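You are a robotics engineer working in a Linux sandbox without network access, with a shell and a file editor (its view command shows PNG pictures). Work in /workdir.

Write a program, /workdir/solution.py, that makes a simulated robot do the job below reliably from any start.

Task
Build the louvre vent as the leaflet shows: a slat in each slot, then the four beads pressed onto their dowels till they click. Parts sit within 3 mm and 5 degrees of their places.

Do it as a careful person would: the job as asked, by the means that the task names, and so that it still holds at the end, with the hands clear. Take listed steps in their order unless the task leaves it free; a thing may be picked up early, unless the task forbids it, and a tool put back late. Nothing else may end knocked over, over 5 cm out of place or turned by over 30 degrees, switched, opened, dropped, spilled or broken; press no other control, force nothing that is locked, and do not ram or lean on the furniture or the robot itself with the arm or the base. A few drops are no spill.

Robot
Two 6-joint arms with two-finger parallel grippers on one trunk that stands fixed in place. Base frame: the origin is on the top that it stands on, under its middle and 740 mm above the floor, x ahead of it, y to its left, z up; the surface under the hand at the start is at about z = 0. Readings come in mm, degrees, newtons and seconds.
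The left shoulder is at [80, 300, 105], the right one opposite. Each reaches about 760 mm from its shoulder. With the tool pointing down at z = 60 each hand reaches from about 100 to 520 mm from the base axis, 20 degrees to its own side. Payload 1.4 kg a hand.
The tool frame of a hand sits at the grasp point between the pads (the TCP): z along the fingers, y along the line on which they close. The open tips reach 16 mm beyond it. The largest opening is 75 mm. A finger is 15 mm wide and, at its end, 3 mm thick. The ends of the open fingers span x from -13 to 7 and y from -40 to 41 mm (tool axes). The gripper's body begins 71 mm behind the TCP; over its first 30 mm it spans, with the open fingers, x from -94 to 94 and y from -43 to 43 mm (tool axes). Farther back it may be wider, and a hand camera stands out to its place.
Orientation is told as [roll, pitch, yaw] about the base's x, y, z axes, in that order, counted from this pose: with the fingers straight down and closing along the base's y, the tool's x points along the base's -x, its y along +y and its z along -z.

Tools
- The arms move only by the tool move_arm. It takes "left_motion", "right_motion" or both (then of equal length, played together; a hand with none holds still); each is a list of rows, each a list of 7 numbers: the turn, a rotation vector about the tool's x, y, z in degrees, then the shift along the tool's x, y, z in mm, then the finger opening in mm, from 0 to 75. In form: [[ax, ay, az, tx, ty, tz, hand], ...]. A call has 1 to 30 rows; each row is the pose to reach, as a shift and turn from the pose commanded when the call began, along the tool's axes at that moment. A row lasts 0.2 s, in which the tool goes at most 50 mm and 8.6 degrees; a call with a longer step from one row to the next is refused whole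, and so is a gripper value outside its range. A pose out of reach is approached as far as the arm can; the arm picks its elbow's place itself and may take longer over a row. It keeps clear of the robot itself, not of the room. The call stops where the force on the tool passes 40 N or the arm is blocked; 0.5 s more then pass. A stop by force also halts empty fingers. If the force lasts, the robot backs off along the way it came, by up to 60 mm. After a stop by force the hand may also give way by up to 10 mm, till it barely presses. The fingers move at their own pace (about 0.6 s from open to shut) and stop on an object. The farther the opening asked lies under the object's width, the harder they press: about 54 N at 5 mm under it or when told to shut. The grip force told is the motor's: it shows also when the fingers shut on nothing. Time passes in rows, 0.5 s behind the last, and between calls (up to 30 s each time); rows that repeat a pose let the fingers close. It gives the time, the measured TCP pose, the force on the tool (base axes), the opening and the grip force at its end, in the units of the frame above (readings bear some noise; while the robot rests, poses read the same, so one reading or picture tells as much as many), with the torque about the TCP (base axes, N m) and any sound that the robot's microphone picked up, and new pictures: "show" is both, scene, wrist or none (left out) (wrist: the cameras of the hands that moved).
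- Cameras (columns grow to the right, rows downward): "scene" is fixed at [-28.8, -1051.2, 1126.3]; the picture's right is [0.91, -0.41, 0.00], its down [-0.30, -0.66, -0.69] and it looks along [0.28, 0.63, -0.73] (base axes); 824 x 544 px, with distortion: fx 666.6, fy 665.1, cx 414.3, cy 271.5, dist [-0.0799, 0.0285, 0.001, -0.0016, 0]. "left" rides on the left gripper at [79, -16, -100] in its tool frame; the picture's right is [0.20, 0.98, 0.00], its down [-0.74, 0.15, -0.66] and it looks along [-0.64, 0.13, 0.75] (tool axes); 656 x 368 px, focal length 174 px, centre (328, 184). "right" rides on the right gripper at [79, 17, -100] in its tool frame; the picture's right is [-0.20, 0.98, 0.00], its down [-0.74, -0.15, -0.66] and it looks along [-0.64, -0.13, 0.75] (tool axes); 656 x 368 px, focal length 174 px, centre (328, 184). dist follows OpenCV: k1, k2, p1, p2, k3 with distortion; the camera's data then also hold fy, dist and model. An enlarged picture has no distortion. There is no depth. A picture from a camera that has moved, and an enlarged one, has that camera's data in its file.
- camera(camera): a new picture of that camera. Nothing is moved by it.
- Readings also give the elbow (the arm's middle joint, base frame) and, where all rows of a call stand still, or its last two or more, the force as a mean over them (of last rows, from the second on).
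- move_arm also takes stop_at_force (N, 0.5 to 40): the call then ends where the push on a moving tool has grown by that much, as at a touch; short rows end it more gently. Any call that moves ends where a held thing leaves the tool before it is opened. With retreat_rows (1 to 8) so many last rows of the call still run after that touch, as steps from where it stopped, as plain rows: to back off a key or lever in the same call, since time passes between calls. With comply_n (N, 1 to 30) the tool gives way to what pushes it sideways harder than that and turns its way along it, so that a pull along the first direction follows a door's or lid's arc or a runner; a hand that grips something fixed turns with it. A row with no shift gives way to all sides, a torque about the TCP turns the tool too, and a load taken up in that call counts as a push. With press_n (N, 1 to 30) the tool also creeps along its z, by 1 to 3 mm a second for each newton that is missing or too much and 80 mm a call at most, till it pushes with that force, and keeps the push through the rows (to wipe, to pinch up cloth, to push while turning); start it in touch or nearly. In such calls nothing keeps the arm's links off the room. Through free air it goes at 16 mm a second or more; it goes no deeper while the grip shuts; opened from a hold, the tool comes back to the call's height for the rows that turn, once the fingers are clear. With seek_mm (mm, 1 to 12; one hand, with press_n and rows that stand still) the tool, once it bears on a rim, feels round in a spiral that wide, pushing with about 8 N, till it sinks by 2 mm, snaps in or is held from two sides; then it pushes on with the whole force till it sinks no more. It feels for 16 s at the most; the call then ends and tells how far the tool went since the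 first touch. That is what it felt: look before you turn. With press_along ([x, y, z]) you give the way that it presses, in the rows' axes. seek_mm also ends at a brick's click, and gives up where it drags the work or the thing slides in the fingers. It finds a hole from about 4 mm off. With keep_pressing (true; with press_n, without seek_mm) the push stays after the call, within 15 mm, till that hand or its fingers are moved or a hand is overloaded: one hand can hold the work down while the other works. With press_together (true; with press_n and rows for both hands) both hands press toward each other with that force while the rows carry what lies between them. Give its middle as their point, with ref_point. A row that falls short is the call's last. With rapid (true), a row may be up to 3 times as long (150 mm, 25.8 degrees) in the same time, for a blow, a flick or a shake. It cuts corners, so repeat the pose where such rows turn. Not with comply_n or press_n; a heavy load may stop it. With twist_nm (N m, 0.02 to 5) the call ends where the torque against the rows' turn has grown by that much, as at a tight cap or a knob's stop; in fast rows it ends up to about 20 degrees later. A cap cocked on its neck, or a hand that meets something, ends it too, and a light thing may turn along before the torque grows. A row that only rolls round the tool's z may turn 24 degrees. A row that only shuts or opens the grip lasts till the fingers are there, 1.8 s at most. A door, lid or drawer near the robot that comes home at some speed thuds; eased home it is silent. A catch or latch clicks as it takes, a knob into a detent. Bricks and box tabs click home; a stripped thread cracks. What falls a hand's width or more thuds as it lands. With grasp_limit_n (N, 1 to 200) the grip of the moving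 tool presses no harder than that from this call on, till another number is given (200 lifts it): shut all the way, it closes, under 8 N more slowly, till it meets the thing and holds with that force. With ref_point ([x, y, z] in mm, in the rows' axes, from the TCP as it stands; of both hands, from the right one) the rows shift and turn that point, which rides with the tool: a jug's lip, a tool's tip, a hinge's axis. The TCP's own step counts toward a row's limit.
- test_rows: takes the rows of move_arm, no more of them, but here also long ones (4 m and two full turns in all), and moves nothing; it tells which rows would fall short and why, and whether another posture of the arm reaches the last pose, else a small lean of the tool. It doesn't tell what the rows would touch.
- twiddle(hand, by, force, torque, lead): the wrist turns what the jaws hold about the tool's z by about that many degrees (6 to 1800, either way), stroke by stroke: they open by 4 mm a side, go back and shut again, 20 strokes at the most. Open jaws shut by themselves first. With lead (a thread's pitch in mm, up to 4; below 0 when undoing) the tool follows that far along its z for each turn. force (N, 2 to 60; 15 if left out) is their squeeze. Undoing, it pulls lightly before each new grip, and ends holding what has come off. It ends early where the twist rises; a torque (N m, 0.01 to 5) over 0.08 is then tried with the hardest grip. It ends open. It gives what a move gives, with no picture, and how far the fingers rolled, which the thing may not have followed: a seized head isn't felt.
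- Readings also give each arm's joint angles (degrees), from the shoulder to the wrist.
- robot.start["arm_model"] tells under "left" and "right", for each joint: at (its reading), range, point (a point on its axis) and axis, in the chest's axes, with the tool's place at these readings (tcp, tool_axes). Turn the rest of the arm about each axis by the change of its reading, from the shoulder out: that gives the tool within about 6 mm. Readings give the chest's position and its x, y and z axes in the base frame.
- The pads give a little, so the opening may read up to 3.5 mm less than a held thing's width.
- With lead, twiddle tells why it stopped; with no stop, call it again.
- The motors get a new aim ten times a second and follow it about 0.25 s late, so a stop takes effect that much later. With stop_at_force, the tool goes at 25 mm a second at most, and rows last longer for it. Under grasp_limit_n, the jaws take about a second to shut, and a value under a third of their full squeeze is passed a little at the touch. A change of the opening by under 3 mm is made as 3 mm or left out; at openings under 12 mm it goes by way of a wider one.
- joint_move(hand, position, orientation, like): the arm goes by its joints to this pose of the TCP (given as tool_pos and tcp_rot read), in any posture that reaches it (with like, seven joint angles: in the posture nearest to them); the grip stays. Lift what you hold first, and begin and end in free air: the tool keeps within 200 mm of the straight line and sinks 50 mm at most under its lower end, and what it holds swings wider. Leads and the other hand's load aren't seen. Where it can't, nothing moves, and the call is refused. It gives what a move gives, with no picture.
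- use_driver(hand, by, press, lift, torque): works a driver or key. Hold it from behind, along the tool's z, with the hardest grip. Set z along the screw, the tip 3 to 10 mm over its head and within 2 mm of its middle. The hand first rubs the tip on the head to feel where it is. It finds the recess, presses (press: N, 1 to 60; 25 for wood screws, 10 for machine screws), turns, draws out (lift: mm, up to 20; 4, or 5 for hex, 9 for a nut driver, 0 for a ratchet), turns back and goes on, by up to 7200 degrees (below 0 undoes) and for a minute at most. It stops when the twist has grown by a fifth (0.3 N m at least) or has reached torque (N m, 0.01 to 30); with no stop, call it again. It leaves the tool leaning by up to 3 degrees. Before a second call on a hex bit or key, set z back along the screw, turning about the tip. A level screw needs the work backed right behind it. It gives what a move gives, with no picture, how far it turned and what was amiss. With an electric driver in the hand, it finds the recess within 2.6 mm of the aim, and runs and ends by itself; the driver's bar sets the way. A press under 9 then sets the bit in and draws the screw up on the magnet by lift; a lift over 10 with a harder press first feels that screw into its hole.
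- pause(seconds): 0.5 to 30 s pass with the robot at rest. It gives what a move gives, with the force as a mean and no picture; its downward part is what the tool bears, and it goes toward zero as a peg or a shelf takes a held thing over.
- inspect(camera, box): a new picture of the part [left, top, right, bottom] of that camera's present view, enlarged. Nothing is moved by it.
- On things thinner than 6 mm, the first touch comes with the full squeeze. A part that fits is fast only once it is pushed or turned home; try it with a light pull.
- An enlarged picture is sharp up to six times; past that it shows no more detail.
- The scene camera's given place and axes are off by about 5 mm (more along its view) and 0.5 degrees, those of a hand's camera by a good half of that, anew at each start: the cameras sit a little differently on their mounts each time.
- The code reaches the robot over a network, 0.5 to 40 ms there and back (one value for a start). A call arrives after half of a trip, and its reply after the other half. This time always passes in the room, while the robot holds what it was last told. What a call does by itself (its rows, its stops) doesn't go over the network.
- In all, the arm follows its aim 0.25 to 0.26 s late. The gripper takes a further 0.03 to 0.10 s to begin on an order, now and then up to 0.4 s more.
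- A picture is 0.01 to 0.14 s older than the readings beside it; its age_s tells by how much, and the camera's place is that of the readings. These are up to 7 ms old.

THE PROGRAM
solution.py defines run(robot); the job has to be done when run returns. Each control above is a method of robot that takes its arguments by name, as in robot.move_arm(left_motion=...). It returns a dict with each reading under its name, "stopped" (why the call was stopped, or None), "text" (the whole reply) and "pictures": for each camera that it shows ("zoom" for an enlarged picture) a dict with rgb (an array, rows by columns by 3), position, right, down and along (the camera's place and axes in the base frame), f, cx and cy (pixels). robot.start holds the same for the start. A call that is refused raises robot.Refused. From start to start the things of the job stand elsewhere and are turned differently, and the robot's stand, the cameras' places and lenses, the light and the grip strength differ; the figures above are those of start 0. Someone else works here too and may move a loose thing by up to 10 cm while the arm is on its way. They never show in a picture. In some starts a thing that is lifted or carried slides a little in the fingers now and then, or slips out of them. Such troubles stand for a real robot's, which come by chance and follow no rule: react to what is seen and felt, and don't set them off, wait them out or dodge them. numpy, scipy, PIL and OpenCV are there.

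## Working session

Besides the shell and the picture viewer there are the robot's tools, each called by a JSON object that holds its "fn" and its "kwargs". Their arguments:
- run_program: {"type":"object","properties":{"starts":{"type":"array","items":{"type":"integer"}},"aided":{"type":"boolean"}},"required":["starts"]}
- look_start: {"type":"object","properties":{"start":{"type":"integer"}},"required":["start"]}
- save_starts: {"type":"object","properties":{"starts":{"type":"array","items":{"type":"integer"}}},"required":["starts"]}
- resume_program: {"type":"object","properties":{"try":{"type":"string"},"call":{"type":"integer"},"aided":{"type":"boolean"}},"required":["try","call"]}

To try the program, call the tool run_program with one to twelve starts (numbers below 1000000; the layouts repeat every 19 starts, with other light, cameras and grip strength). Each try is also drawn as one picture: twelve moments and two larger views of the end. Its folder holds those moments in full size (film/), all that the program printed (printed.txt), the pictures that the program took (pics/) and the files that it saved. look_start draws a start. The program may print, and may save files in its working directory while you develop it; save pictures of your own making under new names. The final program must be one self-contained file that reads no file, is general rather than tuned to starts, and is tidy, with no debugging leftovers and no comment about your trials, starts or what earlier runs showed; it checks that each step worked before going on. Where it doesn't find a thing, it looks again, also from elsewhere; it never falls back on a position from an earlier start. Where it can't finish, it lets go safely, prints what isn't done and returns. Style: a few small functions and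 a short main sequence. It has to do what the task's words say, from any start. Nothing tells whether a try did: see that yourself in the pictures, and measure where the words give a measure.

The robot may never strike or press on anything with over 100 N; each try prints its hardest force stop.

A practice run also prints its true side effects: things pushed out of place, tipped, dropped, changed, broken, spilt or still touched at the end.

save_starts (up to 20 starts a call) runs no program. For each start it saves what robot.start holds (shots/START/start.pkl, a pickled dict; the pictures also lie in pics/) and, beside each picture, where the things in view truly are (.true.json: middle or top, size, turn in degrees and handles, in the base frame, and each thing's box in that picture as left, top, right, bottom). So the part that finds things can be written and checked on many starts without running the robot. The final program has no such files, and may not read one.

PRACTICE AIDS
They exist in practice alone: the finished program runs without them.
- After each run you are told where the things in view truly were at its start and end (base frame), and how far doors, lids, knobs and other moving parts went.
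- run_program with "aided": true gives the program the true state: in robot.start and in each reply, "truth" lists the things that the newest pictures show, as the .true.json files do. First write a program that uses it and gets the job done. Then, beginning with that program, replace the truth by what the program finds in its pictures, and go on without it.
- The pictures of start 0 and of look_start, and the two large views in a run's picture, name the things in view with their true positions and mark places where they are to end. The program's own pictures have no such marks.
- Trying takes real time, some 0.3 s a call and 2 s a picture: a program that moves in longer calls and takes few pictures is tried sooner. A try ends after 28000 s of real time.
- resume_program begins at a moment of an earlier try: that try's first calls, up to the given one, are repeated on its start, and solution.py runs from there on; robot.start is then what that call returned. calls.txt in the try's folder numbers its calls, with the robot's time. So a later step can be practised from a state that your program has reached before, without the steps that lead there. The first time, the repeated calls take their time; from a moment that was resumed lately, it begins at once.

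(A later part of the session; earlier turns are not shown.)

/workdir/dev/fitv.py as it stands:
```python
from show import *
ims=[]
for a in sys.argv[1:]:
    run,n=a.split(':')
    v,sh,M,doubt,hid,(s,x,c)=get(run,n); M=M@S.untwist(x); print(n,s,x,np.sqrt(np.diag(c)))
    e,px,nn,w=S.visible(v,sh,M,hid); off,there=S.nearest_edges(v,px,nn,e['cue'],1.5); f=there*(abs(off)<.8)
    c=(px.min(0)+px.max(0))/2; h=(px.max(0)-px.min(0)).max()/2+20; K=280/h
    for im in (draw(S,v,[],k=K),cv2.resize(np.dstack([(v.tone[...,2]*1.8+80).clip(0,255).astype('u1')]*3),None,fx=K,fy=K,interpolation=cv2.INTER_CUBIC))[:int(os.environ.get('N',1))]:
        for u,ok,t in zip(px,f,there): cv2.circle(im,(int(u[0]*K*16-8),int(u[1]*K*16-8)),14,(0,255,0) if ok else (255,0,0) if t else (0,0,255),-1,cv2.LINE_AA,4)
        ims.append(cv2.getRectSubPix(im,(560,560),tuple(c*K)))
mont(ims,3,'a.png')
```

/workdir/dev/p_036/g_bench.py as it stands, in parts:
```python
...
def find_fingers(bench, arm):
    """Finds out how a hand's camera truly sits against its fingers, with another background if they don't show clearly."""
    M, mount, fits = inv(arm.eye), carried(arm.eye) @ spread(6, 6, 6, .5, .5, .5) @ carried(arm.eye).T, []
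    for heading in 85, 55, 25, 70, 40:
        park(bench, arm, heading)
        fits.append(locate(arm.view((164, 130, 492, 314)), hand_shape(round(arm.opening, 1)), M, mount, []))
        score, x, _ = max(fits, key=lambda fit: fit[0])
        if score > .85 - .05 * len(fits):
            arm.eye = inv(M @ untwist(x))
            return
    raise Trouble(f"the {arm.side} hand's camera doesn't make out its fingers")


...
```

{"fn": "run_program", "kwargs": {"starts": [89,98,104,105,106,107,108,109,110,111,112,113]}}

```text
start 89: the program ran to its end; ended at 1399 s after 703 calls; force stops 0; side effects: none; picture: runs/036_start89/film.png
truly, at the start (base frame, mm): louvre slat middle [271.0, 337.0, 28.0], turned -99.0 degrees; louvre slat middle [264.0, 295.0, 28.0], turned -99.0 degrees; louvre slat middle [258.0, 254.0, 28.0], turned -99.0 degrees; louvre slat middle [251.0, 212.0, 28.0], turned -99.0 degrees; louvre slat middle [244.0, 171.0, 28.0], turned -99.0 degrees; louvre slat middle [200.0, -393.0, 28.0], turned -96.0 degrees; louvre slat middle [195.0, -435.0, 28.0], turned -96.0 degrees; louvre slat middle [190.0, -476.0, 28.0], turned -96.0 degrees; louvre slat middle [186.0, -518.0, 28.0], turned -96.0 degrees; long bead middle [428.0, -195.0, 6.0], turned -89.0 degrees; short bead middle [548.0, 197.0, 6.0], turned -49.0 degrees; long bead middle [484.0, -83.0, 6.0], turned -89.0 degrees; short bead middle [405.0, -500.0, 6.0], turned 57.0 degrees; slat holder middle [258.0, 254.0, 11.0], turned -99.0 degrees; leaflet middle [614.0, -126.0, 133.0], turned -88.0 degrees; slat holder middle [193.0, -455.0, 11.0], turned -96.0 degrees
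truly, at the end (base frame, mm): louvre slat middle [285.0, 4.0, 20.0], turned 90.0 degrees; louvre slat middle [285.0, -30.0, 20.0], turned 90.0 degrees; louvre slat middle [285.0, -64.0, 20.0], turned 90.0 degrees; louvre slat middle [285.0, -98.0, 20.0], turned 90.0 degrees; louvre slat middle [285.0, -132.0, 20.0], turned 90.0 degrees; louvre slat middle [285.0, 38.0, 20.0], turned -90.0 degrees; louvre slat middle [285.0, -234.0, 20.0], turned -90.0 degrees; louvre slat middle [285.0, -200.0, 20.0], turned -90.0 degrees; louvre slat middle [285.0, -166.0, 20.0], turned -90.0 degrees; long bead middle [362.0, -100.0, 46.0], turned -90.0 degrees; short bead middle [285.0, 77.0, 46.0], turned -90.0 degrees; long bead middle [209.0, -100.0, 46.0], turned -90.0 degrees; short bead middle [285.0, -277.0, 46.0], turned 90.0 degrees; slat holder middle [193.0, -457.0, 11.0], turned -96.0 degrees; slat holder middle [258.0, 253.0, 11.0], turned -100.0 degrees
703 1779

start 98: the program ran to its end; ended at 1114 s after 591 calls; force stops 0; side effects: none; picture: runs/036_start98/film.png
truly, at the start (base frame, mm): louvre slat middle [241.0, 549.0, 28.0], turned -119.0 degrees; louvre slat middle [220.0, 512.0, 28.0], turned -119.0 degrees; louvre slat middle [199.0, 475.0, 28.0], turned -119.0 degrees; louvre slat middle [179.0, 439.0, 28.0], turned -119.0 degrees; louvre slat middle [158.0, 402.0, 28.0], turned -119.0 degrees; louvre slat middle [247.0, -153.0, 28.0], turned -87.0 degrees; louvre slat middle [249.0, -195.0, 28.0], turned -87.0 degrees; louvre slat middle [252.0, -237.0, 28.0], turned -87.0 degrees; louvre slat middle [254.0, -279.0, 28.0], turned -87.0 degrees; long bead middle [516.0, -38.0, 6.0], turned 93.0 degrees; short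 bead middle [467.0, 445.0, 6.0], turned 170.0 degrees; long bead middle [328.0, 153.0, 6.0], turned -74.0 degrees; short bead middle [442.0, -140.0, 6.0], turned -14.0 degrees; slat holder middle [250.0, -216.0, 11.0], turned -87.0 degrees; slat holder middle [199.0, 475.0, 11.0], turned -119.0 degrees; leaflet middle [662.0, 152.0, 133.0], turned -93.0 degrees
truly, at the end (base frame, mm): louvre slat middle [335.0, 288.0, 20.0], turned -90.0 degrees; louvre slat middle [335.0, 220.0, 20.0], turned -90.0 degrees; louvre slat middle [335.0, 152.0, 20.0], turned -90.0 degrees; louvre slat middle [335.0, 186.0, 20.0], turned -90.0 degrees; louvre slat middle [335.0, 254.0, 20.0], turned -90.0 degrees; louvre slat middle [335.0, 16.0, 20.0], turned -90.0 degrees; louvre slat middle [335.0, 50.0, 20.0], turned -90.0 degrees; louvre slat middle [335.0, 84.0, 20.0], turned -90.0 degrees; louvre slat middle [335.0, 118.0, 20.0], turned -90.0 degrees; long bead middle [259.0, 150.0, 46.0], turned 90.0 degrees; short bead middle [335.0, 327.0, 46.0], turned 90.0 degrees; long bead middle [411.0, 150.0, 46.0], turned -90.0 degrees; short bead middle [335.0, -27.0, 46.0], turned -90.0 degrees; slat holder middle [203.0, 482.0, 11.0], turned -120.0 degrees; slat holder middle [250.0, -215.0, 11.0], turned -87.0 degrees
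591 1525

start 104: the program ran to its end; ended at 1417 s after 734 calls; force stops 0; side effects: none; picture: runs/036_start104/film.png
truly, at the start (base frame, mm): louvre slat middle [299.0, 420.0, 28.0], turned -101.0 degrees; louvre slat middle [292.0, 379.0, 28.0], turned -101.0 degrees; louvre slat middle [284.0, 337.0, 28.0], turned -101.0 degrees; louvre slat middle [276.0, 296.0, 28.0], turned -101.0 degrees; louvre slat middle [268.0, 255.0, 28.0], turned -101.0 degrees; louvre slat middle [245.0, -345.0, 28.0], turned -99.0 degrees; louvre slat middle [238.0, -386.0, 28.0], turned -99.0 degrees; louvre slat middle [231.0, -428.0, 28.0], turned -99.0 degrees; louvre slat middle [224.0, -469.0, 28.0], turned -99.0 degrees; long bead middle [481.0, -30.0, 6.0], turned -91.0 degrees; short bead middle [462.0, 295.0, 6.0], turned -60.0 degrees; long bead middle [532.0, -111.0, 6.0], turned -91.0 degrees; short bead middle [503.0, -354.0, 6.0], turned 119.0 degrees; slat holder middle [284.0, 337.0, 11.0], turned -101.0 degrees; slat holder middle [234.0, -407.0, 11.0], turned -99.0 degrees; leaflet middle [666.0, -51.0, 133.0], turned -89.0 degrees
truly, at the end (base frame, mm): louvre slat middle [335.0, 88.0, 20.0], turned 90.0 degrees; louvre slat middle [335.0, 54.0, 20.0], turned 90.0 degrees; louvre slat middle [335.0, 20.0, 20.0], turned 90.0 degrees; louvre slat middle [335.0, -14.0, 20.0], turned 90.0 degrees; louvre slat middle [335.0, -48.0, 20.0], turned 90.0 degrees; louvre slat middle [335.0, -184.0, 20.0], turned -90.0 degrees; louvre slat middle [335.0, -150.0, 20.0], turned -90.0 degrees; louvre slat middle [335.0, -116.0, 20.0], turned -90.0 degrees; louvre slat middle [335.0, -82.0, 20.0], turned -90.0 degrees; long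 bead middle [411.0, -50.0, 46.0], turned -90.0 degrees; short bead middle [335.0, 127.0, 46.0], turned -90.0 degrees; long bead middle [258.0, -50.0, 46.0], turned -90.0 degrees; short bead middle [335.0, -227.0, 46.0], turned 90.0 degrees; slat holder middle [234.0, -410.0, 11.0], turned -99.0 degrees; slat holder middle [284.0, 339.0, 11.0], turned -100.0 degrees
c410 Trying again: the slat didn't go in
c587 Trying again: the long bead is not where it was
734 1889

start 105: the program ran to its end; ended at 1311 s after 687 calls; force stops 0; side effects: none; picture: runs/036_start105/film.png
truly, at the start (base frame, mm): louvre slat middle [246.0, 388.0, 28.0], turned -65.0 degrees; louvre slat middle [263.0, 349.0, 28.0], turned -65.0 degrees; louvre slat middle [281.0, 311.0, 28.0], turned -65.0 degrees; louvre slat middle [299.0, 273.0, 28.0], turned -65.0 degrees; louvre slat middle [317.0, 235.0, 28.0], turned -65.0 degrees; louvre slat middle [259.0, -343.0, 28.0], turned -104.0 degrees; louvre slat middle [248.0, -383.0, 28.0], turned -104.0 degrees; louvre slat middle [238.0, -424.0, 28.0], turned -104.0 degrees; louvre slat middle [228.0, -465.0, 28.0], turned -104.0 degrees; long bead middle [475.0, -71.0, 6.0], turned -96.0 degrees; short bead middle [469.0, 304.0, 6.0], turned 30.0 degrees; long bead middle [533.0, -50.0, 6.0], turned -90.0 degrees; short bead middle [576.0, -342.0, 6.0], turned -103.0 degrees; slat holder middle [243.0, -404.0, 11.0], turned -104.0 degrees; slat holder middle [281.0, 311.0, 11.0], turned -65.0 degrees; leaflet middle [663.0, -54.0, 133.0], turned -89.0 degrees
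truly, at the end (base frame, mm): louvre slat middle [335.0, 88.0, 20.0], turned 90.0 degrees; louvre slat middle [335.0, 54.0, 20.0], turned 90.0 degrees; louvre slat middle [335.0, 20.0, 20.0], turned 90.0 degrees; louvre slat middle [335.0, -14.0, 20.0], turned 90.0 degrees; louvre slat middle [335.0, -48.0, 20.0], turned 90.0 degrees; louvre slat middle [335.0, -184.0, 20.0], turned -90.0 degrees; louvre slat middle [335.0, -150.0, 20.0], turned -90.0 degrees; louvre slat middle [335.0, -116.0, 20.0], turned -90.0 degrees; louvre slat middle [335.0, -82.0, 20.0], turned -90.0 degrees; long bead middle [411.0, -50.0, 46.0], turned -90.0 degrees; short bead middle [335.0, 127.0, 46.0], turned 90.0 degrees; long bead middle [259.0, -50.0, 46.0], turned -90.0 degrees; short bead middle [335.0, -227.0, 46.0], turned -90.0 degrees; slat holder middle [243.0, -404.0, 11.0], turned -104.0 degrees; slat holder middle [282.0, 310.0, 11.0], turned -65.0 degrees
687 1741

start 106: the program ran to its end; ended at 1317 s after 689 calls; force stops 0; side effects: none; picture: runs/036_start106/film.png
truly, at the start (base frame, mm): louvre slat middle [225.0, 303.0, 28.0], turned -77.0 degrees; louvre slat middle [234.0, 262.0, 28.0], turned -77.0 degrees; louvre slat middle [243.0, 221.0, 28.0], turned -77.0 degrees; louvre slat middle [252.0, 180.0, 28.0], turned -77.0 degrees; louvre slat middle [261.0, 139.0, 28.0], turned -77.0 degrees; louvre slat middle [198.0, -337.0, 28.0], turned -100.0 degrees; louvre slat middle [190.0, -378.0, 28.0], turned -100.0 degrees; louvre slat middle [182.0, -419.0, 28.0], turned -100.0 degrees; louvre slat middle [175.0, -461.0, 28.0], turned -100.0 degrees; long bead middle [480.0, 4.0, 6.0], turned -89.0 degrees; short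 bead middle [206.0, 397.0, 6.0], turned 90.0 degrees; long bead middle [533.0, -100.0, 6.0], turned -90.0 degrees; short bead middle [413.0, -442.0, 6.0], turned -20.0 degrees; slat holder middle [243.0, 221.0, 11.0], turned -77.0 degrees; slat holder middle [186.0, -399.0, 11.0], turned -100.0 degrees; leaflet middle [668.0, -94.0, 133.0], turned -90.0 degrees
truly, at the end (base frame, mm): louvre slat middle [335.0, -30.0, 20.0], turned 90.0 degrees; louvre slat middle [335.0, -64.0, 20.0], turned 90.0 degrees; louvre slat middle [335.0, -98.0, 20.0], turned 90.0 degrees; louvre slat middle [336.0, -132.0, 20.0], turned -90.0 degrees; louvre slat middle [335.0, -166.0, 20.0], turned -90.0 degrees; louvre slat middle [335.0, 4.0, 20.0], turned -90.0 degrees; louvre slat middle [335.0, 38.0, 20.0], turned -90.0 degrees; louvre slat middle [335.0, -234.0, 20.0], turned -90.0 degrees; louvre slat middle [335.0, -200.0, 20.0], turned -90.0 degrees; long bead middle [411.0, -100.0, 46.0], turned -90.0 degrees; short bead middle [335.0, 77.0, 46.0], turned 90.0 degrees; long bead middle [258.0, -100.0, 46.0], turned -90.0 degrees; short bead middle [335.0, -277.0, 46.0], turned 90.0 degrees; slat holder middle [186.0, -402.0, 11.0], turned -101.0 degrees; slat holder middle [243.0, 223.0, 11.0], turned -78.0 degrees
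689 1760

start 107: the program ran to its end; ended at 1061 s after 591 calls; force stops 0; side effects: none; picture: runs/036_start107/film.png
truly, at the start (base frame, mm): louvre slat middle [234.0, 227.0, 28.0], turned -82.0 degrees; louvre slat middle [240.0, 186.0, 28.0], turned -82.0 degrees; louvre slat middle [246.0, 144.0, 28.0], turned -82.0 degrees; louvre slat middle [252.0, 103.0, 28.0], turned -82.0 degrees; louvre slat middle [258.0, 61.0, 28.0], turned -82.0 degrees; louvre slat middle [274.0, -480.0, 28.0], turned -107.0 degrees; louvre slat middle [262.0, -520.0, 28.0], turned -107.0 degrees; louvre slat middle [250.0, -560.0, 28.0], turned -107.0 degrees; louvre slat middle [238.0, -601.0, 28.0], turned -107.0 degrees; long bead middle [425.0, -164.0, 6.0], turned -94.0 degrees; short bead middle [270.0, 331.0, 6.0], turned 81.0 degrees; long bead middle [483.0, -216.0, 6.0], turned -90.0 degrees; short bead middle [517.0, -470.0, 6.0], turned -101.0 degrees; leaflet middle [620.0, -206.0, 133.0], turned -89.0 degrees; slat holder middle [246.0, 144.0, 11.0], turned -82.0 degrees; slat holder middle [256.0, -540.0, 11.0], turned -107.0 degrees
truly, at the end (base frame, mm): louvre slat middle [285.0, -62.0, 20.0], turned 90.0 degrees; louvre slat middle [285.0, -96.0, 20.0], turned 90.0 degrees; louvre slat middle [285.0, -130.0, 20.0], turned 90.0 degrees; louvre slat middle [285.0, -164.0, 20.0], turned -90.0 degrees; louvre slat middle [285.0, -198.0, 20.0], turned -90.0 degrees; louvre slat middle [285.0, -334.0, 20.0], turned -90.0 degrees; louvre slat middle [285.0, -300.0, 20.0], turned -90.0 degrees; louvre slat middle [285.0, -266.0, 20.0], turned -90.0 degrees; louvre slat middle [285.0, -232.0, 20.0], turned -90.0 degrees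; long bead middle [361.0, -200.0, 46.0], turned -90.0 degrees; short bead middle [285.0, -23.0, 46.0], turned 90.0 degrees; long bead middle [209.0, -200.0, 46.0], turned -90.0 degrees; short bead middle [285.0, -377.0, 46.0], turned -90.0 degrees; slat holder middle [255.0, -543.0, 11.0], turned -107.0 degrees; slat holder middle [246.0, 147.0, 11.0], turned -82.0 degrees
591 1446

start 108: the program ran to its end; ended at 1552 s after 756 calls; force stops 0; side effects: none; picture: runs/036_start108/film.png
truly, at the start (base frame, mm): louvre slat middle [271.0, 337.0, 28.0], turned -99.0 degrees; louvre slat middle [264.0, 295.0, 28.0], turned -99.0 degrees; louvre slat middle [258.0, 254.0, 28.0], turned -99.0 degrees; louvre slat middle [251.0, 212.0, 28.0], turned -99.0 degrees; louvre slat middle [244.0, 171.0, 28.0], turned -99.0 degrees; louvre slat middle [200.0, -393.0, 28.0], turned -96.0 degrees; louvre slat middle [195.0, -435.0, 28.0], turned -96.0 degrees; louvre slat middle [190.0, -476.0, 28.0], turned -96.0 degrees; louvre slat middle [186.0, -518.0, 28.0], turned -96.0 degrees; long bead middle [428.0, -195.0, 6.0], turned -89.0 degrees; short bead middle [548.0, 197.0, 6.0], turned -49.0 degrees; long bead middle [484.0, -83.0, 6.0], turned -89.0 degrees; short bead middle [405.0, -500.0, 6.0], turned 57.0 degrees; slat holder middle [258.0, 254.0, 11.0], turned -99.0 degrees; leaflet middle [614.0, -126.0, 133.0], turned -88.0 degrees; slat holder middle [193.0, -455.0, 11.0], turned -96.0 degrees
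truly, at the end (base frame, mm): louvre slat middle [285.0, 4.0, 20.0], turned 90.0 degrees; louvre slat middle [285.0, -30.0, 20.0], turned 90.0 degrees; louvre slat middle [285.0, -64.0, 20.0], turned 90.0 degrees; louvre slat middle [285.0, -98.0, 20.0], turned 90.0 degrees; louvre slat middle [285.0, -132.0, 20.0], turned 90.0 degrees; louvre slat middle [285.0, 38.0, 20.0], turned -90.0 degrees; louvre slat middle [285.0, -234.0, 20.0], turned -90.0 degrees; louvre slat middle [285.0, -200.0, 20.0], turned -90.0 degrees; louvre slat middle [285.0, -166.0, 20.0], turned -90.0 degrees; long bead middle [361.0, -100.0, 46.0], turned -90.0 degrees; short bead middle [285.0, 77.0, 46.0], turned -90.0 degrees; long bead middle [208.0, -100.0, 46.0], turned -90.0 degrees; short bead middle [285.0, -277.0, 46.0], turned 90.0 degrees; slat holder middle [193.0, -458.0, 11.0], turned -96.0 degrees; slat holder middle [258.0, 253.0, 11.0], turned -99.0 degrees
756 1966

start 109: the program ran to its end; ended at 1572 s after 801 calls; force stops 0; side effects: none; picture: runs/036_start109/film.png
truly, at the start (base frame, mm): louvre slat middle [301.0, 416.0, 28.0], turned -67.0 degrees; louvre slat middle [318.0, 377.0, 28.0], turned -67.0 degrees; louvre slat middle [334.0, 339.0, 28.0], turned -67.0 degrees; louvre slat middle [351.0, 300.0, 28.0], turned -67.0 degrees; louvre slat middle [367.0, 262.0, 28.0], turned -67.0 degrees; louvre slat middle [190.0, -295.0, 28.0], turned -70.0 degrees; louvre slat middle [204.0, -334.0, 28.0], turned -70.0 degrees; louvre slat middle [219.0, -373.0, 28.0], turned -70.0 degrees; louvre slat middle [233.0, -413.0, 28.0], turned -70.0 degrees; long bead middle [475.0, -51.0, 6.0], turned -90.0 degrees; short bead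 middle [605.0, 314.0, 6.0], turned 153.0 degrees; long bead middle [518.0, -26.0, 6.0], turned -89.0 degrees; short bead middle [473.0, -426.0, 6.0], turned -105.0 degrees; slat holder middle [334.0, 339.0, 11.0], turned -67.0 degrees; slat holder middle [211.0, -354.0, 11.0], turned -70.0 degrees; leaflet middle [666.0, -36.0, 133.0], turned -88.0 degrees
truly, at the end (base frame, mm): louvre slat middle [335.0, 20.0, 20.0], turned -90.0 degrees; louvre slat middle [335.0, -14.0, 20.0], turned 90.0 degrees; louvre slat middle [335.0, -48.0, 20.0], turned 90.0 degrees; louvre slat middle [335.0, -82.0, 20.0], turned 90.0 degrees; louvre slat middle [335.0, -116.0, 20.0], turned 90.0 degrees; louvre slat middle [335.0, 88.0, 20.0], turned 90.0 degrees; louvre slat middle [335.0, 54.0, 20.0], turned -90.0 degrees; louvre slat middle [336.0, -184.0, 20.0], turned -90.0 degrees; louvre slat middle [335.0, -150.0, 20.0], turned -90.0 degrees; long bead middle [412.0, -50.0, 46.0], turned -90.0 degrees; short bead middle [335.0, 127.0, 46.0], turned 90.0 degrees; long bead middle [259.0, -50.0, 46.0], turned -90.0 degrees; short bead middle [335.0, -227.0, 46.0], turned -90.0 degrees; slat holder middle [213.0, -357.0, 11.0], turned -70.0 degrees; slat holder middle [334.0, 338.0, 11.0], turned -67.0 degrees
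c388 Trying again: the slat didn't go in
801 2031

start 110: the program ran to its end; ended at 1269 s after 654 calls; force stops 0; side effects: none; picture: runs/036_start110/film.png
truly, at the start (base frame, mm): louvre slat middle [216.0, 321.0, 28.0], turned -102.0 degrees; louvre slat middle [207.0, 280.0, 28.0], turned -102.0 degrees; louvre slat middle [190.0, 198.0, 28.0], turned -102.0 degrees; louvre slat middle [181.0, 157.0, 28.0], turned -102.0 degrees; louvre slat middle [334.0, -394.0, 28.0], turned -72.0 degrees; louvre slat middle [347.0, -434.0, 28.0], turned -72.0 degrees; louvre slat middle [360.0, -474.0, 28.0], turned -72.0 degrees; louvre slat middle [373.0, -514.0, 28.0], turned -72.0 degrees; long bead middle [483.0, -78.0, 6.0], turned -91.0 degrees; short bead middle [387.0, 330.0, 6.0], turned -157.0 degrees; long bead middle [534.0, -50.0, 6.0], turned -90.0 degrees; short bead middle [531.0, -478.0, 6.0], turned -174.0 degrees; slat holder middle [354.0, -454.0, 11.0], turned -72.0 degrees; slat holder middle [199.0, 239.0, 11.0], turned -102.0 degrees
truly, at the end (base frame, mm): louvre slat middle [335.0, 38.0, 20.0], turned 90.0 degrees; louvre slat middle [335.0, 4.0, 20.0], turned 90.0 degrees; louvre slat middle [335.0, -30.0, 20.0], turned 90.0 degrees; louvre slat middle [335.0, -64.0, 20.0], turned 90.0 degrees; louvre slat middle [335.0, -98.0, 20.0], turned 90.0 degrees; louvre slat middle [335.0, -234.0, 20.0], turned -90.0 degrees; louvre slat middle [335.0, -200.0, 20.0], turned -90.0 degrees; louvre slat middle [335.0, -166.0, 20.0], turned -90.0 degrees; louvre slat middle [335.0, -132.0, 20.0], turned -90.0 degrees; long bead middle [411.0, -100.0, 46.0], turned -90.0 degrees; short bead middle [335.0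, 77.0, 46.0], turned -90.0 degrees; long bead middle [258.0, -100.0, 46.0], turned -90.0 degrees; short bead middle [335.0, -277.0, 46.0], turned -90.0 degrees; slat holder middle [355.0, -456.0, 11.0], turned -72.0 degrees; slat holder middle [199.0, 239.0, 11.0], turned -102.0 degrees
654 1644

start 111: the program ran to its end; ended at 1406 s after 701 calls; force stops 0; side effects: none; picture: runs/036_start111/film.png
truly, at the start (base frame, mm): louvre slat middle [267.0, 374.0, 28.0], turned -95.0 degrees; louvre slat middle [264.0, 333.0, 28.0], turned -95.0 degrees; louvre slat middle [260.0, 291.0, 28.0], turned -95.0 degrees; louvre slat middle [256.0, 249.0, 28.0], turned -95.0 degrees; louvre slat middle [252.0, 207.0, 28.0], turned -95.0 degrees; louvre slat middle [186.0, -339.0, 28.0], turned -70.0 degrees; louvre slat middle [200.0, -379.0, 28.0], turned -70.0 degrees; louvre slat middle [214.0, -418.0, 28.0], turned -70.0 degrees; louvre slat middle [229.0, -458.0, 28.0], turned -70.0 degrees; long bead middle [435.0, 33.0, 6.0], turned -89.0 degrees; short bead middle [384.0, 455.0, 6.0], turned -68.0 degrees; long bead middle [487.0, -39.0, 6.0], turned -91.0 degrees; short bead middle [449.0, -390.0, 6.0], turned -51.0 degrees; slat holder middle [260.0, 291.0, 11.0], turned -95.0 degrees; slat holder middle [207.0, -398.0, 11.0], turned -70.0 degrees; leaflet middle [616.0, -80.0, 133.0], turned -90.0 degrees
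truly, at the end (base frame, mm): louvre slat middle [285.0, 54.0, 20.0], turned 90.0 degrees; louvre slat middle [285.0, 20.0, 20.0], turned 90.0 degrees; louvre slat middle [285.0, -14.0, 20.0], turned 90.0 degrees; louvre slat middle [285.0, -48.0, 20.0], turned 90.0 degrees; louvre slat middle [285.0, -82.0, 20.0], turned 90.0 degrees; louvre slat middle [285.0, 88.0, 20.0], turned 90.0 degrees; louvre slat middle [285.0, -184.0, 20.0], turned -90.0 degrees; louvre slat middle [284.0, -150.0, 20.0], turned -90.0 degrees; louvre slat middle [285.0, -116.0, 20.0], turned -90.0 degrees; long bead middle [362.0, -50.0, 46.0], turned -90.0 degrees; short bead middle [285.0, 127.0, 46.0], turned -90.0 degrees; long bead middle [209.0, -50.0, 46.0], turned -90.0 degrees; short bead middle [285.0, -227.0, 46.0], turned -90.0 degrees; slat holder middle [209.0, -401.0, 11.0], turned -70.0 degrees; slat holder middle [260.0, 291.0, 11.0], turned -95.0 degrees
701 1861

start 112: the program ran to its end; ended at 1265 s after 652 calls; force stops 0; side effects: none; picture: runs/036_start112/film.png
truly, at the start (base frame, mm): louvre slat middle [213.0, 358.0, 28.0], turned -74.0 degrees; louvre slat middle [224.0, 318.0, 28.0], turned -74.0 degrees; louvre slat middle [236.0, 278.0, 28.0], turned -74.0 degrees; louvre slat middle [248.0, 237.0, 28.0], turned -74.0 degrees; louvre slat middle [259.0, 197.0, 28.0], turned -74.0 degrees; louvre slat middle [325.0, -367.0, 28.0], turned -124.0 degrees; louvre slat middle [302.0, -401.0, 28.0], turned -124.0 degrees; louvre slat middle [278.0, -436.0, 28.0], turned -124.0 degrees; louvre slat middle [254.0, -471.0, 28.0], turned -124.0 degrees; long bead middle [480.0, -2.0, 6.0], turned 94.0 degrees; short bead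 middle [504.0, 265.0, 6.0], turned 38.0 degrees; long bead middle [533.0, -50.0, 6.0], turned -90.0 degrees; short bead middle [563.0, -447.0, 6.0], turned -115.0 degrees; slat holder middle [290.0, -419.0, 11.0], turned -124.0 degrees; slat holder middle [236.0, 278.0, 11.0], turned -74.0 degrees; leaflet middle [667.0, -128.0, 133.0], turned -88.0 degrees
truly, at the end (base frame, mm): louvre slat middle [335.0, 88.0, 20.0], turned 90.0 degrees; louvre slat middle [336.0, 54.0, 20.0], turned 90.0 degrees; louvre slat middle [335.0, 20.0, 20.0], turned 90.0 degrees; louvre slat middle [335.0, -14.0, 20.0], turned 90.0 degrees; louvre slat middle [335.0, -48.0, 20.0], turned 90.0 degrees; louvre slat middle [335.0, -184.0, 20.0], turned -90.0 degrees; louvre slat middle [335.0, -150.0, 20.0], turned -90.0 degrees; louvre slat middle [335.0, -116.0, 20.0], turned -90.0 degrees; louvre slat middle [336.0, -82.0, 20.0], turned -90.0 degrees; long bead middle [411.0, -50.0, 46.0], turned 90.0 degrees; short bead middle [335.0, 127.0, 46.0], turned 90.0 degrees; long bead middle [258.0, -50.0, 46.0], turned -90.0 degrees; short bead middle [335.0, -227.0, 46.0], turned -90.0 degrees; slat holder middle [290.0, -419.0, 11.0], turned -124.0 degrees; slat holder middle [236.0, 276.0, 11.0], turned -74.0 degrees
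652 1634

start 113: the program ran to its end; ended at 1303 s after 656 calls; force stops 0; side effects: none; picture: runs/036_start113/film.png
truly, at the start (base frame, mm): louvre slat middle [244.0, 317.0, 28.0], turned -85.0 degrees; louvre slat middle [248.0, 276.0, 28.0], turned -85.0 degrees; louvre slat middle [251.0, 234.0, 28.0], turned -85.0 degrees; louvre slat middle [255.0, 192.0, 28.0], turned -85.0 degrees; louvre slat middle [258.0, 150.0, 28.0], turned -85.0 degrees; louvre slat middle [285.0, -383.0, 28.0], turned -86.0 degrees; louvre slat middle [288.0, -425.0, 28.0], turned -86.0 degrees; louvre slat middle [291.0, -466.0, 28.0], turned -86.0 degrees; louvre slat middle [294.0, -508.0, 28.0], turned -86.0 degrees; long bead middle [433.0, -143.0, 6.0], turned -92.0 degrees; short bead middle [461.0, 172.0, 6.0], turned 121.0 degrees; long bead middle [483.0, -100.0, 6.0], turned -90.0 degrees; short bead middle [508.0, -406.0, 6.0], turned -82.0 degrees; slat holder middle [290.0, -445.0, 11.0], turned -86.0 degrees; slat holder middle [251.0, 234.0, 11.0], turned -85.0 degrees
truly, at the end (base frame, mm): louvre slat middle [285.0, 38.0, 20.0], turned 90.0 degrees; louvre slat middle [285.0, 4.0, 20.0], turned 90.0 degrees; louvre slat middle [285.0, -30.0, 20.0], turned 90.0 degrees; louvre slat middle [285.0, -64.0, 20.0], turned 90.0 degrees; louvre slat middle [285.0, -98.0, 20.0], turned 90.0 degrees; louvre slat middle [286.0, -234.0, 20.0], turned -90.0 degrees; louvre slat middle [285.0, -200.0, 20.0], turned -90.0 degrees; louvre slat middle [285.0, -166.0, 20.0], turned -90.0 degrees; long bead middle [362.0, -100.0, 46.0], turned -90.0 degrees; short bead middle [285.0, 77.0, 46.0], turned 90.0 degrees; long bead middle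 [209.0, -100.0, 46.0], turned -90.0 degrees; short bead middle [285.0, -277.0, 46.0], turned -90.0 degrees; slat holder middle [290.0, -448.0, 11.0], turned -86.0 degrees; slat holder middle [251.0, 235.0, 11.0], turned -86.0 degrees
656 1785
```

```bash
cd /workdir/runs; for r in 036_start*; do echo "== $r $(grep find_fingers $r/log.txt | awk '{print $6}' | tr '\n' ' ') snaps $(grep -c snap $r/log.txt) pops $(grep -c 'heard: pop' $r/log.txt) presses $(grep -c '> press' $r/log.txt) handovers $(grep -c '> hand_over' $r/log.txt) maxF $(grep ' F ' $r/log.txt | tr -d '[]' | awk '{f=sqrt($4^2+$5^2+$6^2); if(f>m)m=f} END{print m}')"; grep -E "PRINT|STOP|thud" $r/log.txt | cut -c1-150; done; diff -r /workdir/dev/p /workdir/dev/p_036 && echo same
```

```text
== 036_start104 0.88 0.88  snaps 4 pops 0 presses 4 handovers 7 maxF 19.1825
c410   PRINT Trying again: the slat didn't go in
c583     STOP stopped in row 15 (right hand): the force on the tool changed by as much as was asked; the commanded pose now 
c587   PRINT Trying again: the long bead is not where it was
c643     STOP stopped in row 15 (right hand): the force on the tool changed by as much as was asked; the commanded pose now 
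c688     STOP stopped in row 13 (right hand): the force on the tool changed by as much as was asked; the commanded pose now 
c731     STOP stopped in row 14 (left hand): the force on the tool changed by as much as was asked; the commanded pose now l
== 036_start105 0.89 0.88  snaps 4 pops 0 presses 4 handovers 5 maxF 
c542     STOP stopped in row 16 (right hand): the force on the tool changed by as much as was asked; the commanded pose now 
c587     STOP stopped in row 13 (right hand): the force on the tool changed by as much as was asked; the commanded pose now 
c630     STOP stopped in row 12 (right hand): the force on the tool changed by as much as was asked; the commanded pose now 
c684     STOP stopped in row 14 (left hand): the force on the tool changed by as much as was asked; the commanded pose now l
== 036_start106 0.88 0.88  snaps 4 pops 0 presses 4 handovers 7 maxF 
c537     STOP stopped in row 14 (right hand): the force on the tool changed by as much as was asked; the commanded pose now 
c589     STOP stopped in row 15 (right hand): the force on the tool changed by as much as was asked; the commanded pose now 
c630     STOP stopped in row 15 (right hand): the force on the tool changed by as much as was asked; the commanded pose now 
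c686     STOP stopped in row 15 (left hand): the force on the tool changed by as much as was asked; the commanded pose now l
== 036_start107 0.86 0.88  snaps 4 pops 0 presses 4 handovers 1 maxF 
c448     STOP stopped in row 15 (right hand): the force on the tool changed by as much as was asked; the commanded pose now 
c489     STOP stopped in row 12 (right hand): the force on the tool changed by as much as was asked; the commanded pose now 
c546     STOP stopped in row 13 (right hand): the force on the tool changed by as much as was asked; the commanded pose now 
c587     STOP stopped in row 15 (left hand): the force on the tool changed by as much as was asked; the commanded pose now l
== 036_start108 0.86 0.88  snaps 4 pops 0 presses 4 handovers 7 maxF 
c606     STOP stopped in row 14 (right hand): the force on the tool changed by as much as was asked; the commanded pose now 
c647     STOP stopped in row 13 (right hand): the force on the tool changed by as much as was asked; the commanded pose now 
c695     STOP stopped in row 13 (right hand): the force on the tool changed by as much as was asked; the commanded pose now 
c753     STOP stopped in row 15 (left hand): the force on the tool changed by as much as was asked; the commanded pose now l
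== 036_start109 0.86 0.88  snaps 4 pops 0 presses 4 handovers 11 maxF 
c388   PRINT Trying again: the slat didn't go in
c649     STOP stopped in row 15 (right hand): the force on the tool changed by as much as was asked; the commanded pose now 
c689     STOP stopped in row 13 (right hand): the force on the tool changed by as much as was asked; the commanded pose now 
c740     STOP stopped in row 13 (right hand): the force on the tool changed by as much as was asked; the commanded pose now 
c798     STOP stopped in row 15 (left hand): the force on the tool changed by as much as was asked; the commanded pose now l
== 036_start110 0.88 0.86  snaps 4 pops 0 presses 4 handovers 4 maxF 
c511     STOP stopped in row 14 (right hand): the force on the tool changed by as much as was asked; the commanded pose now 
c560     STOP stopped in row 14 (right hand): the force on the tool changed by as much as was asked; the commanded pose now 
c607     STOP stopped in row 15 (right hand): the force on the tool changed by as much as was asked; the commanded pose now 
c651     STOP stopped in row 15 (left hand): the force on the tool changed by as much as was asked; the commanded pose now l
== 036_start111 0.88 0.84  snaps 4 pops 0 presses 4 handovers 7 maxF 
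c558     STOP stopped in row 16 (right hand): the force on the tool changed by as much as was asked; the commanded pose now 
c599     STOP stopped in row 15 (right hand): the force on the tool changed by as much as was asked; the commanded pose now 
c646     STOP stopped in row 12 (right hand): the force on the tool changed by as much as was asked; the commanded pose now 
c698     STOP stopped in row 12 (left hand): the force on the tool changed by as much as was asked; the commanded pose now l
== 036_start112 0.86 0.85  snaps 4 pops 0 presses 4 handovers 5 maxF 
c507     STOP stopped in row 16 (right hand): the force on the tool changed by as much as was asked; the commanded pose now 
c556     STOP stopped in row 14 (right hand): the force on the tool changed by as much as was asked; the commanded pose now 
c605     STOP stopped in row 13 (right hand): the force on the tool changed by as much as was asked; the commanded pose now 
c649     STOP stopped in row 14 (left hand): the force on the tool changed by as much as was asked; the commanded pose now l
== 036_start113 0.89 0.88  snaps 4 pops 0 presses 4 handovers 4 maxF 
c525     STOP stopped in row 15 (right hand): the force on the tool changed by as much as was asked; the commanded pose now 
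c568     STOP stopped in row 14 (right hand): the force on the tool changed by as much as was asked; the commanded pose now 
c611     STOP stopped in row 13 (right hand): the force on the tool changed by as much as was asked; the commanded pose now 
c653     STOP stopped in row 13 (left hand): the force on the tool changed by as much as was asked; the commanded pose now l
== 036_start89 0.86 0.88  snaps 4 pops 0 presses 4 handovers 7 maxF 
c562     STOP stopped in row 14 (right hand): the force on the tool changed by as much as was asked; the commanded pose now 
c606     STOP stopped in row 13 (right hand): the force on the tool changed by as much as was asked; the commanded pose now 
c656     STOP stopped in row 13 (right hand): the force on the tool changed by as much as was asked; the commanded pose now 
c700     STOP stopped in row 14 (left hand): the force on the tool changed by as much as was asked; the commanded pose now l
== 036_start98 0.86 0.76 0.33  snaps 4 pops 0 presses 4 handovers 0 maxF 
c446     STOP stopped in row 16 (left hand): the force on the tool changed by as much as was asked; the commanded pose now l
c495     STOP stopped in row 12 (left hand): the force on the tool changed by as much as was asked; the commanded pose now l
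c544     STOP stopped in row 15 (right hand): the force on the tool changed by as much as was asked; the commanded pose now 
c588     STOP stopped in row 14 (left hand): the force on the tool changed by as much as was asked; the commanded pose now l
same
```

View /workdir/runs/036_start104/film.png

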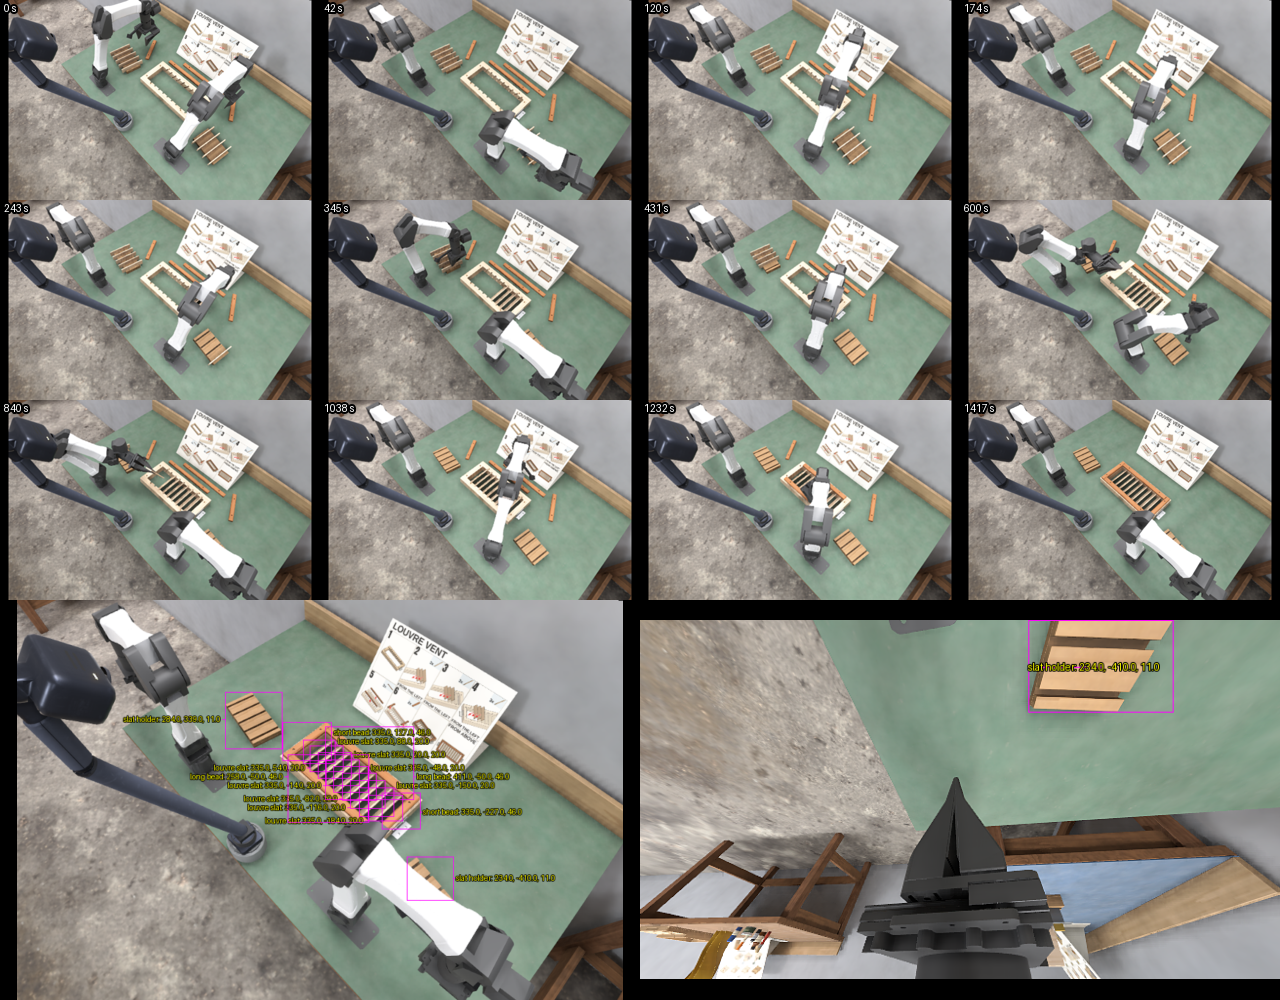

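```bash
cd /workdir/dev; grep find_fingers /workdir/runs/036_start98/log.txt; python3 fitv.py 036_start98:2 036_start98:3; ls /workdir/v | head -50; ls /workdir/runs/*/leaf* /workdir/*leaf* /workdir/dev/*leaf* 2>/dev/null
```

```text
c3  L1 p3 find_fingers hand 0.86 1.1 -0.6 -4.9 0.0 -0.1 0.0
c6  L2 p4 find_fingers hand 0.76 5.6 -1.2 -9.6 -0.0 0.2 0.1
c8  L3 p5 find_fingers hand 0.33 0.7 -0.7 -2.4 -0.2 0.1 0.1
2 0.7586226218677989 [ 5.59 -1.21 -9.64 -0.    0.2   0.06] [0.35 0.16 0.84 0.2  0.23 0.42]
3 0.3262464925812055 [ 0.66 -0.71 -2.36 -0.15  0.06  0.06] [0.43 0.19 1.07 0.32 0.44 0.45]
a.png
b.png
m0.png
m1.png
m2.png
m3.png
m4.png
```

View /workdir/v/a.png

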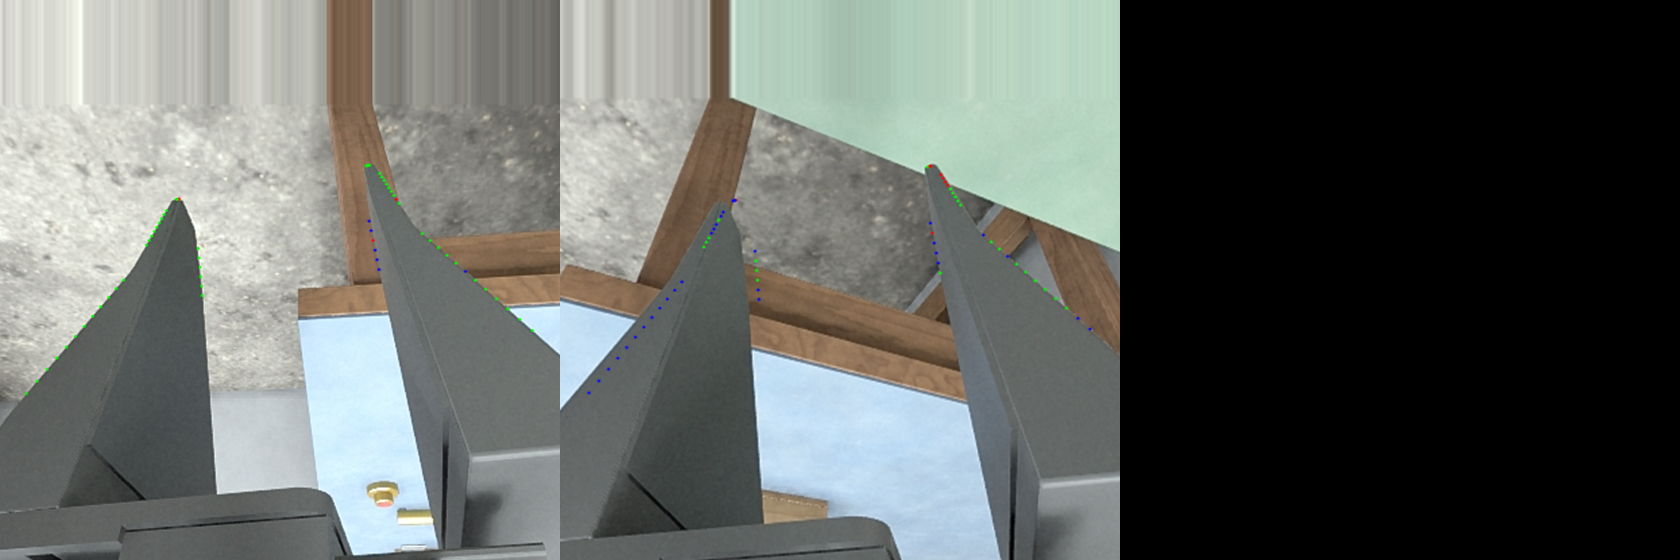

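```bash
cd /workdir/dev; sed -i 's/for heading in 85, 55, 25, 70, 40:/for heading in 85, 20, 50, 5, 70:/' p/g_bench.py; grep -n "for heading" p/g_bench.py; cat > /workdir/solution.py <<'EOF'
import cv2
def run(robot):
    p=robot.inspect(camera='scene',box=[440,10,700,250])['pictures']['zoom']; cv2.imwrite('z0.png',cv2.resize(p['rgb'][...,::-1],None,fx=1.6,fy=1.6,interpolation=cv2.INTER_CUBIC))
EOF
head -9 /workdir/runs/036_start104/calls.txt
```

```text
172:    for heading in 85, 20, 50, 5, 70:
1 1.0 s move_arm
2 6.7 s move_arm
3 6.7 s inspect
4 7.8 s move_arm
5 13.5 s move_arm
6 13.5 s inspect
7 13.7 s inspect
8 24.9 s move_arm
9 26.2 s move_arm
```

{"fn": "resume_program", "kwargs": {"try": "036_start104", "call": 7}}

```text
start 104: the program ran to its end; ended at 14 s after 1 calls; force stops 0; side effects: none; picture: runs/037_start104/film.png
truly, at the start (base frame, mm): louvre slat middle [299.0, 420.0, 28.0], turned -101.0 degrees; louvre slat middle [292.0, 379.0, 28.0], turned -101.0 degrees; louvre slat middle [284.0, 337.0, 28.0], turned -101.0 degrees; louvre slat middle [276.0, 296.0, 28.0], turned -101.0 degrees; louvre slat middle [268.0, 255.0, 28.0], turned -101.0 degrees; louvre slat middle [245.0, -345.0, 28.0], turned -99.0 degrees; louvre slat middle [238.0, -386.0, 28.0], turned -99.0 degrees; louvre slat middle [231.0, -428.0, 28.0], turned -99.0 degrees; louvre slat middle [224.0, -469.0, 28.0], turned -99.0 degrees; long bead middle [481.0, -30.0, 6.0], turned -91.0 degrees; short bead middle [462.0, 295.0, 6.0], turned -60.0 degrees; long bead middle [532.0, -111.0, 6.0], turned -91.0 degrees; short bead middle [503.0, -354.0, 6.0], turned 119.0 degrees; slat holder middle [284.0, 337.0, 11.0], turned -101.0 degrees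; slat holder middle [234.0, -407.0, 11.0], turned -99.0 degrees; leaflet middle [666.0, -51.0, 133.0], turned -89.0 degrees
truly, at the end (base frame, mm): louvre slat middle [299.0, 420.0, 28.0], turned -101.0 degrees; louvre slat middle [292.0, 379.0, 28.0], turned -101.0 degrees; louvre slat middle [284.0, 337.0, 28.0], turned -101.0 degrees; louvre slat middle [276.0, 296.0, 28.0], turned -101.0 degrees; louvre slat middle [268.0, 255.0, 28.0], turned -101.0 degrees; louvre slat middle [245.0, -345.0, 28.0], turned -99.0 degrees; louvre slat middle [238.0, -386.0, 28.0], turned -99.0 degrees; louvre slat middle [231.0, -428.0, 28.0], turned -99.0 degrees; louvre slat middle [224.0, -469.0, 28.0], turned -99.0 degrees; long bead middle [481.0, -30.0, 6.0], turned -91.0 degrees; short bead middle [462.0, 295.0, 6.0], turned -60.0 degrees; long bead middle [532.0, -111.0, 6.0], turned -91.0 degrees; short bead middle [503.0, -354.0, 6.0], turned 119.0 degrees; slat holder middle [234.0, -407.0, 11.0], turned -99.0 degrees; slat holder middle [284.0, 337.0, 11.0], turned -101.0 degrees
```

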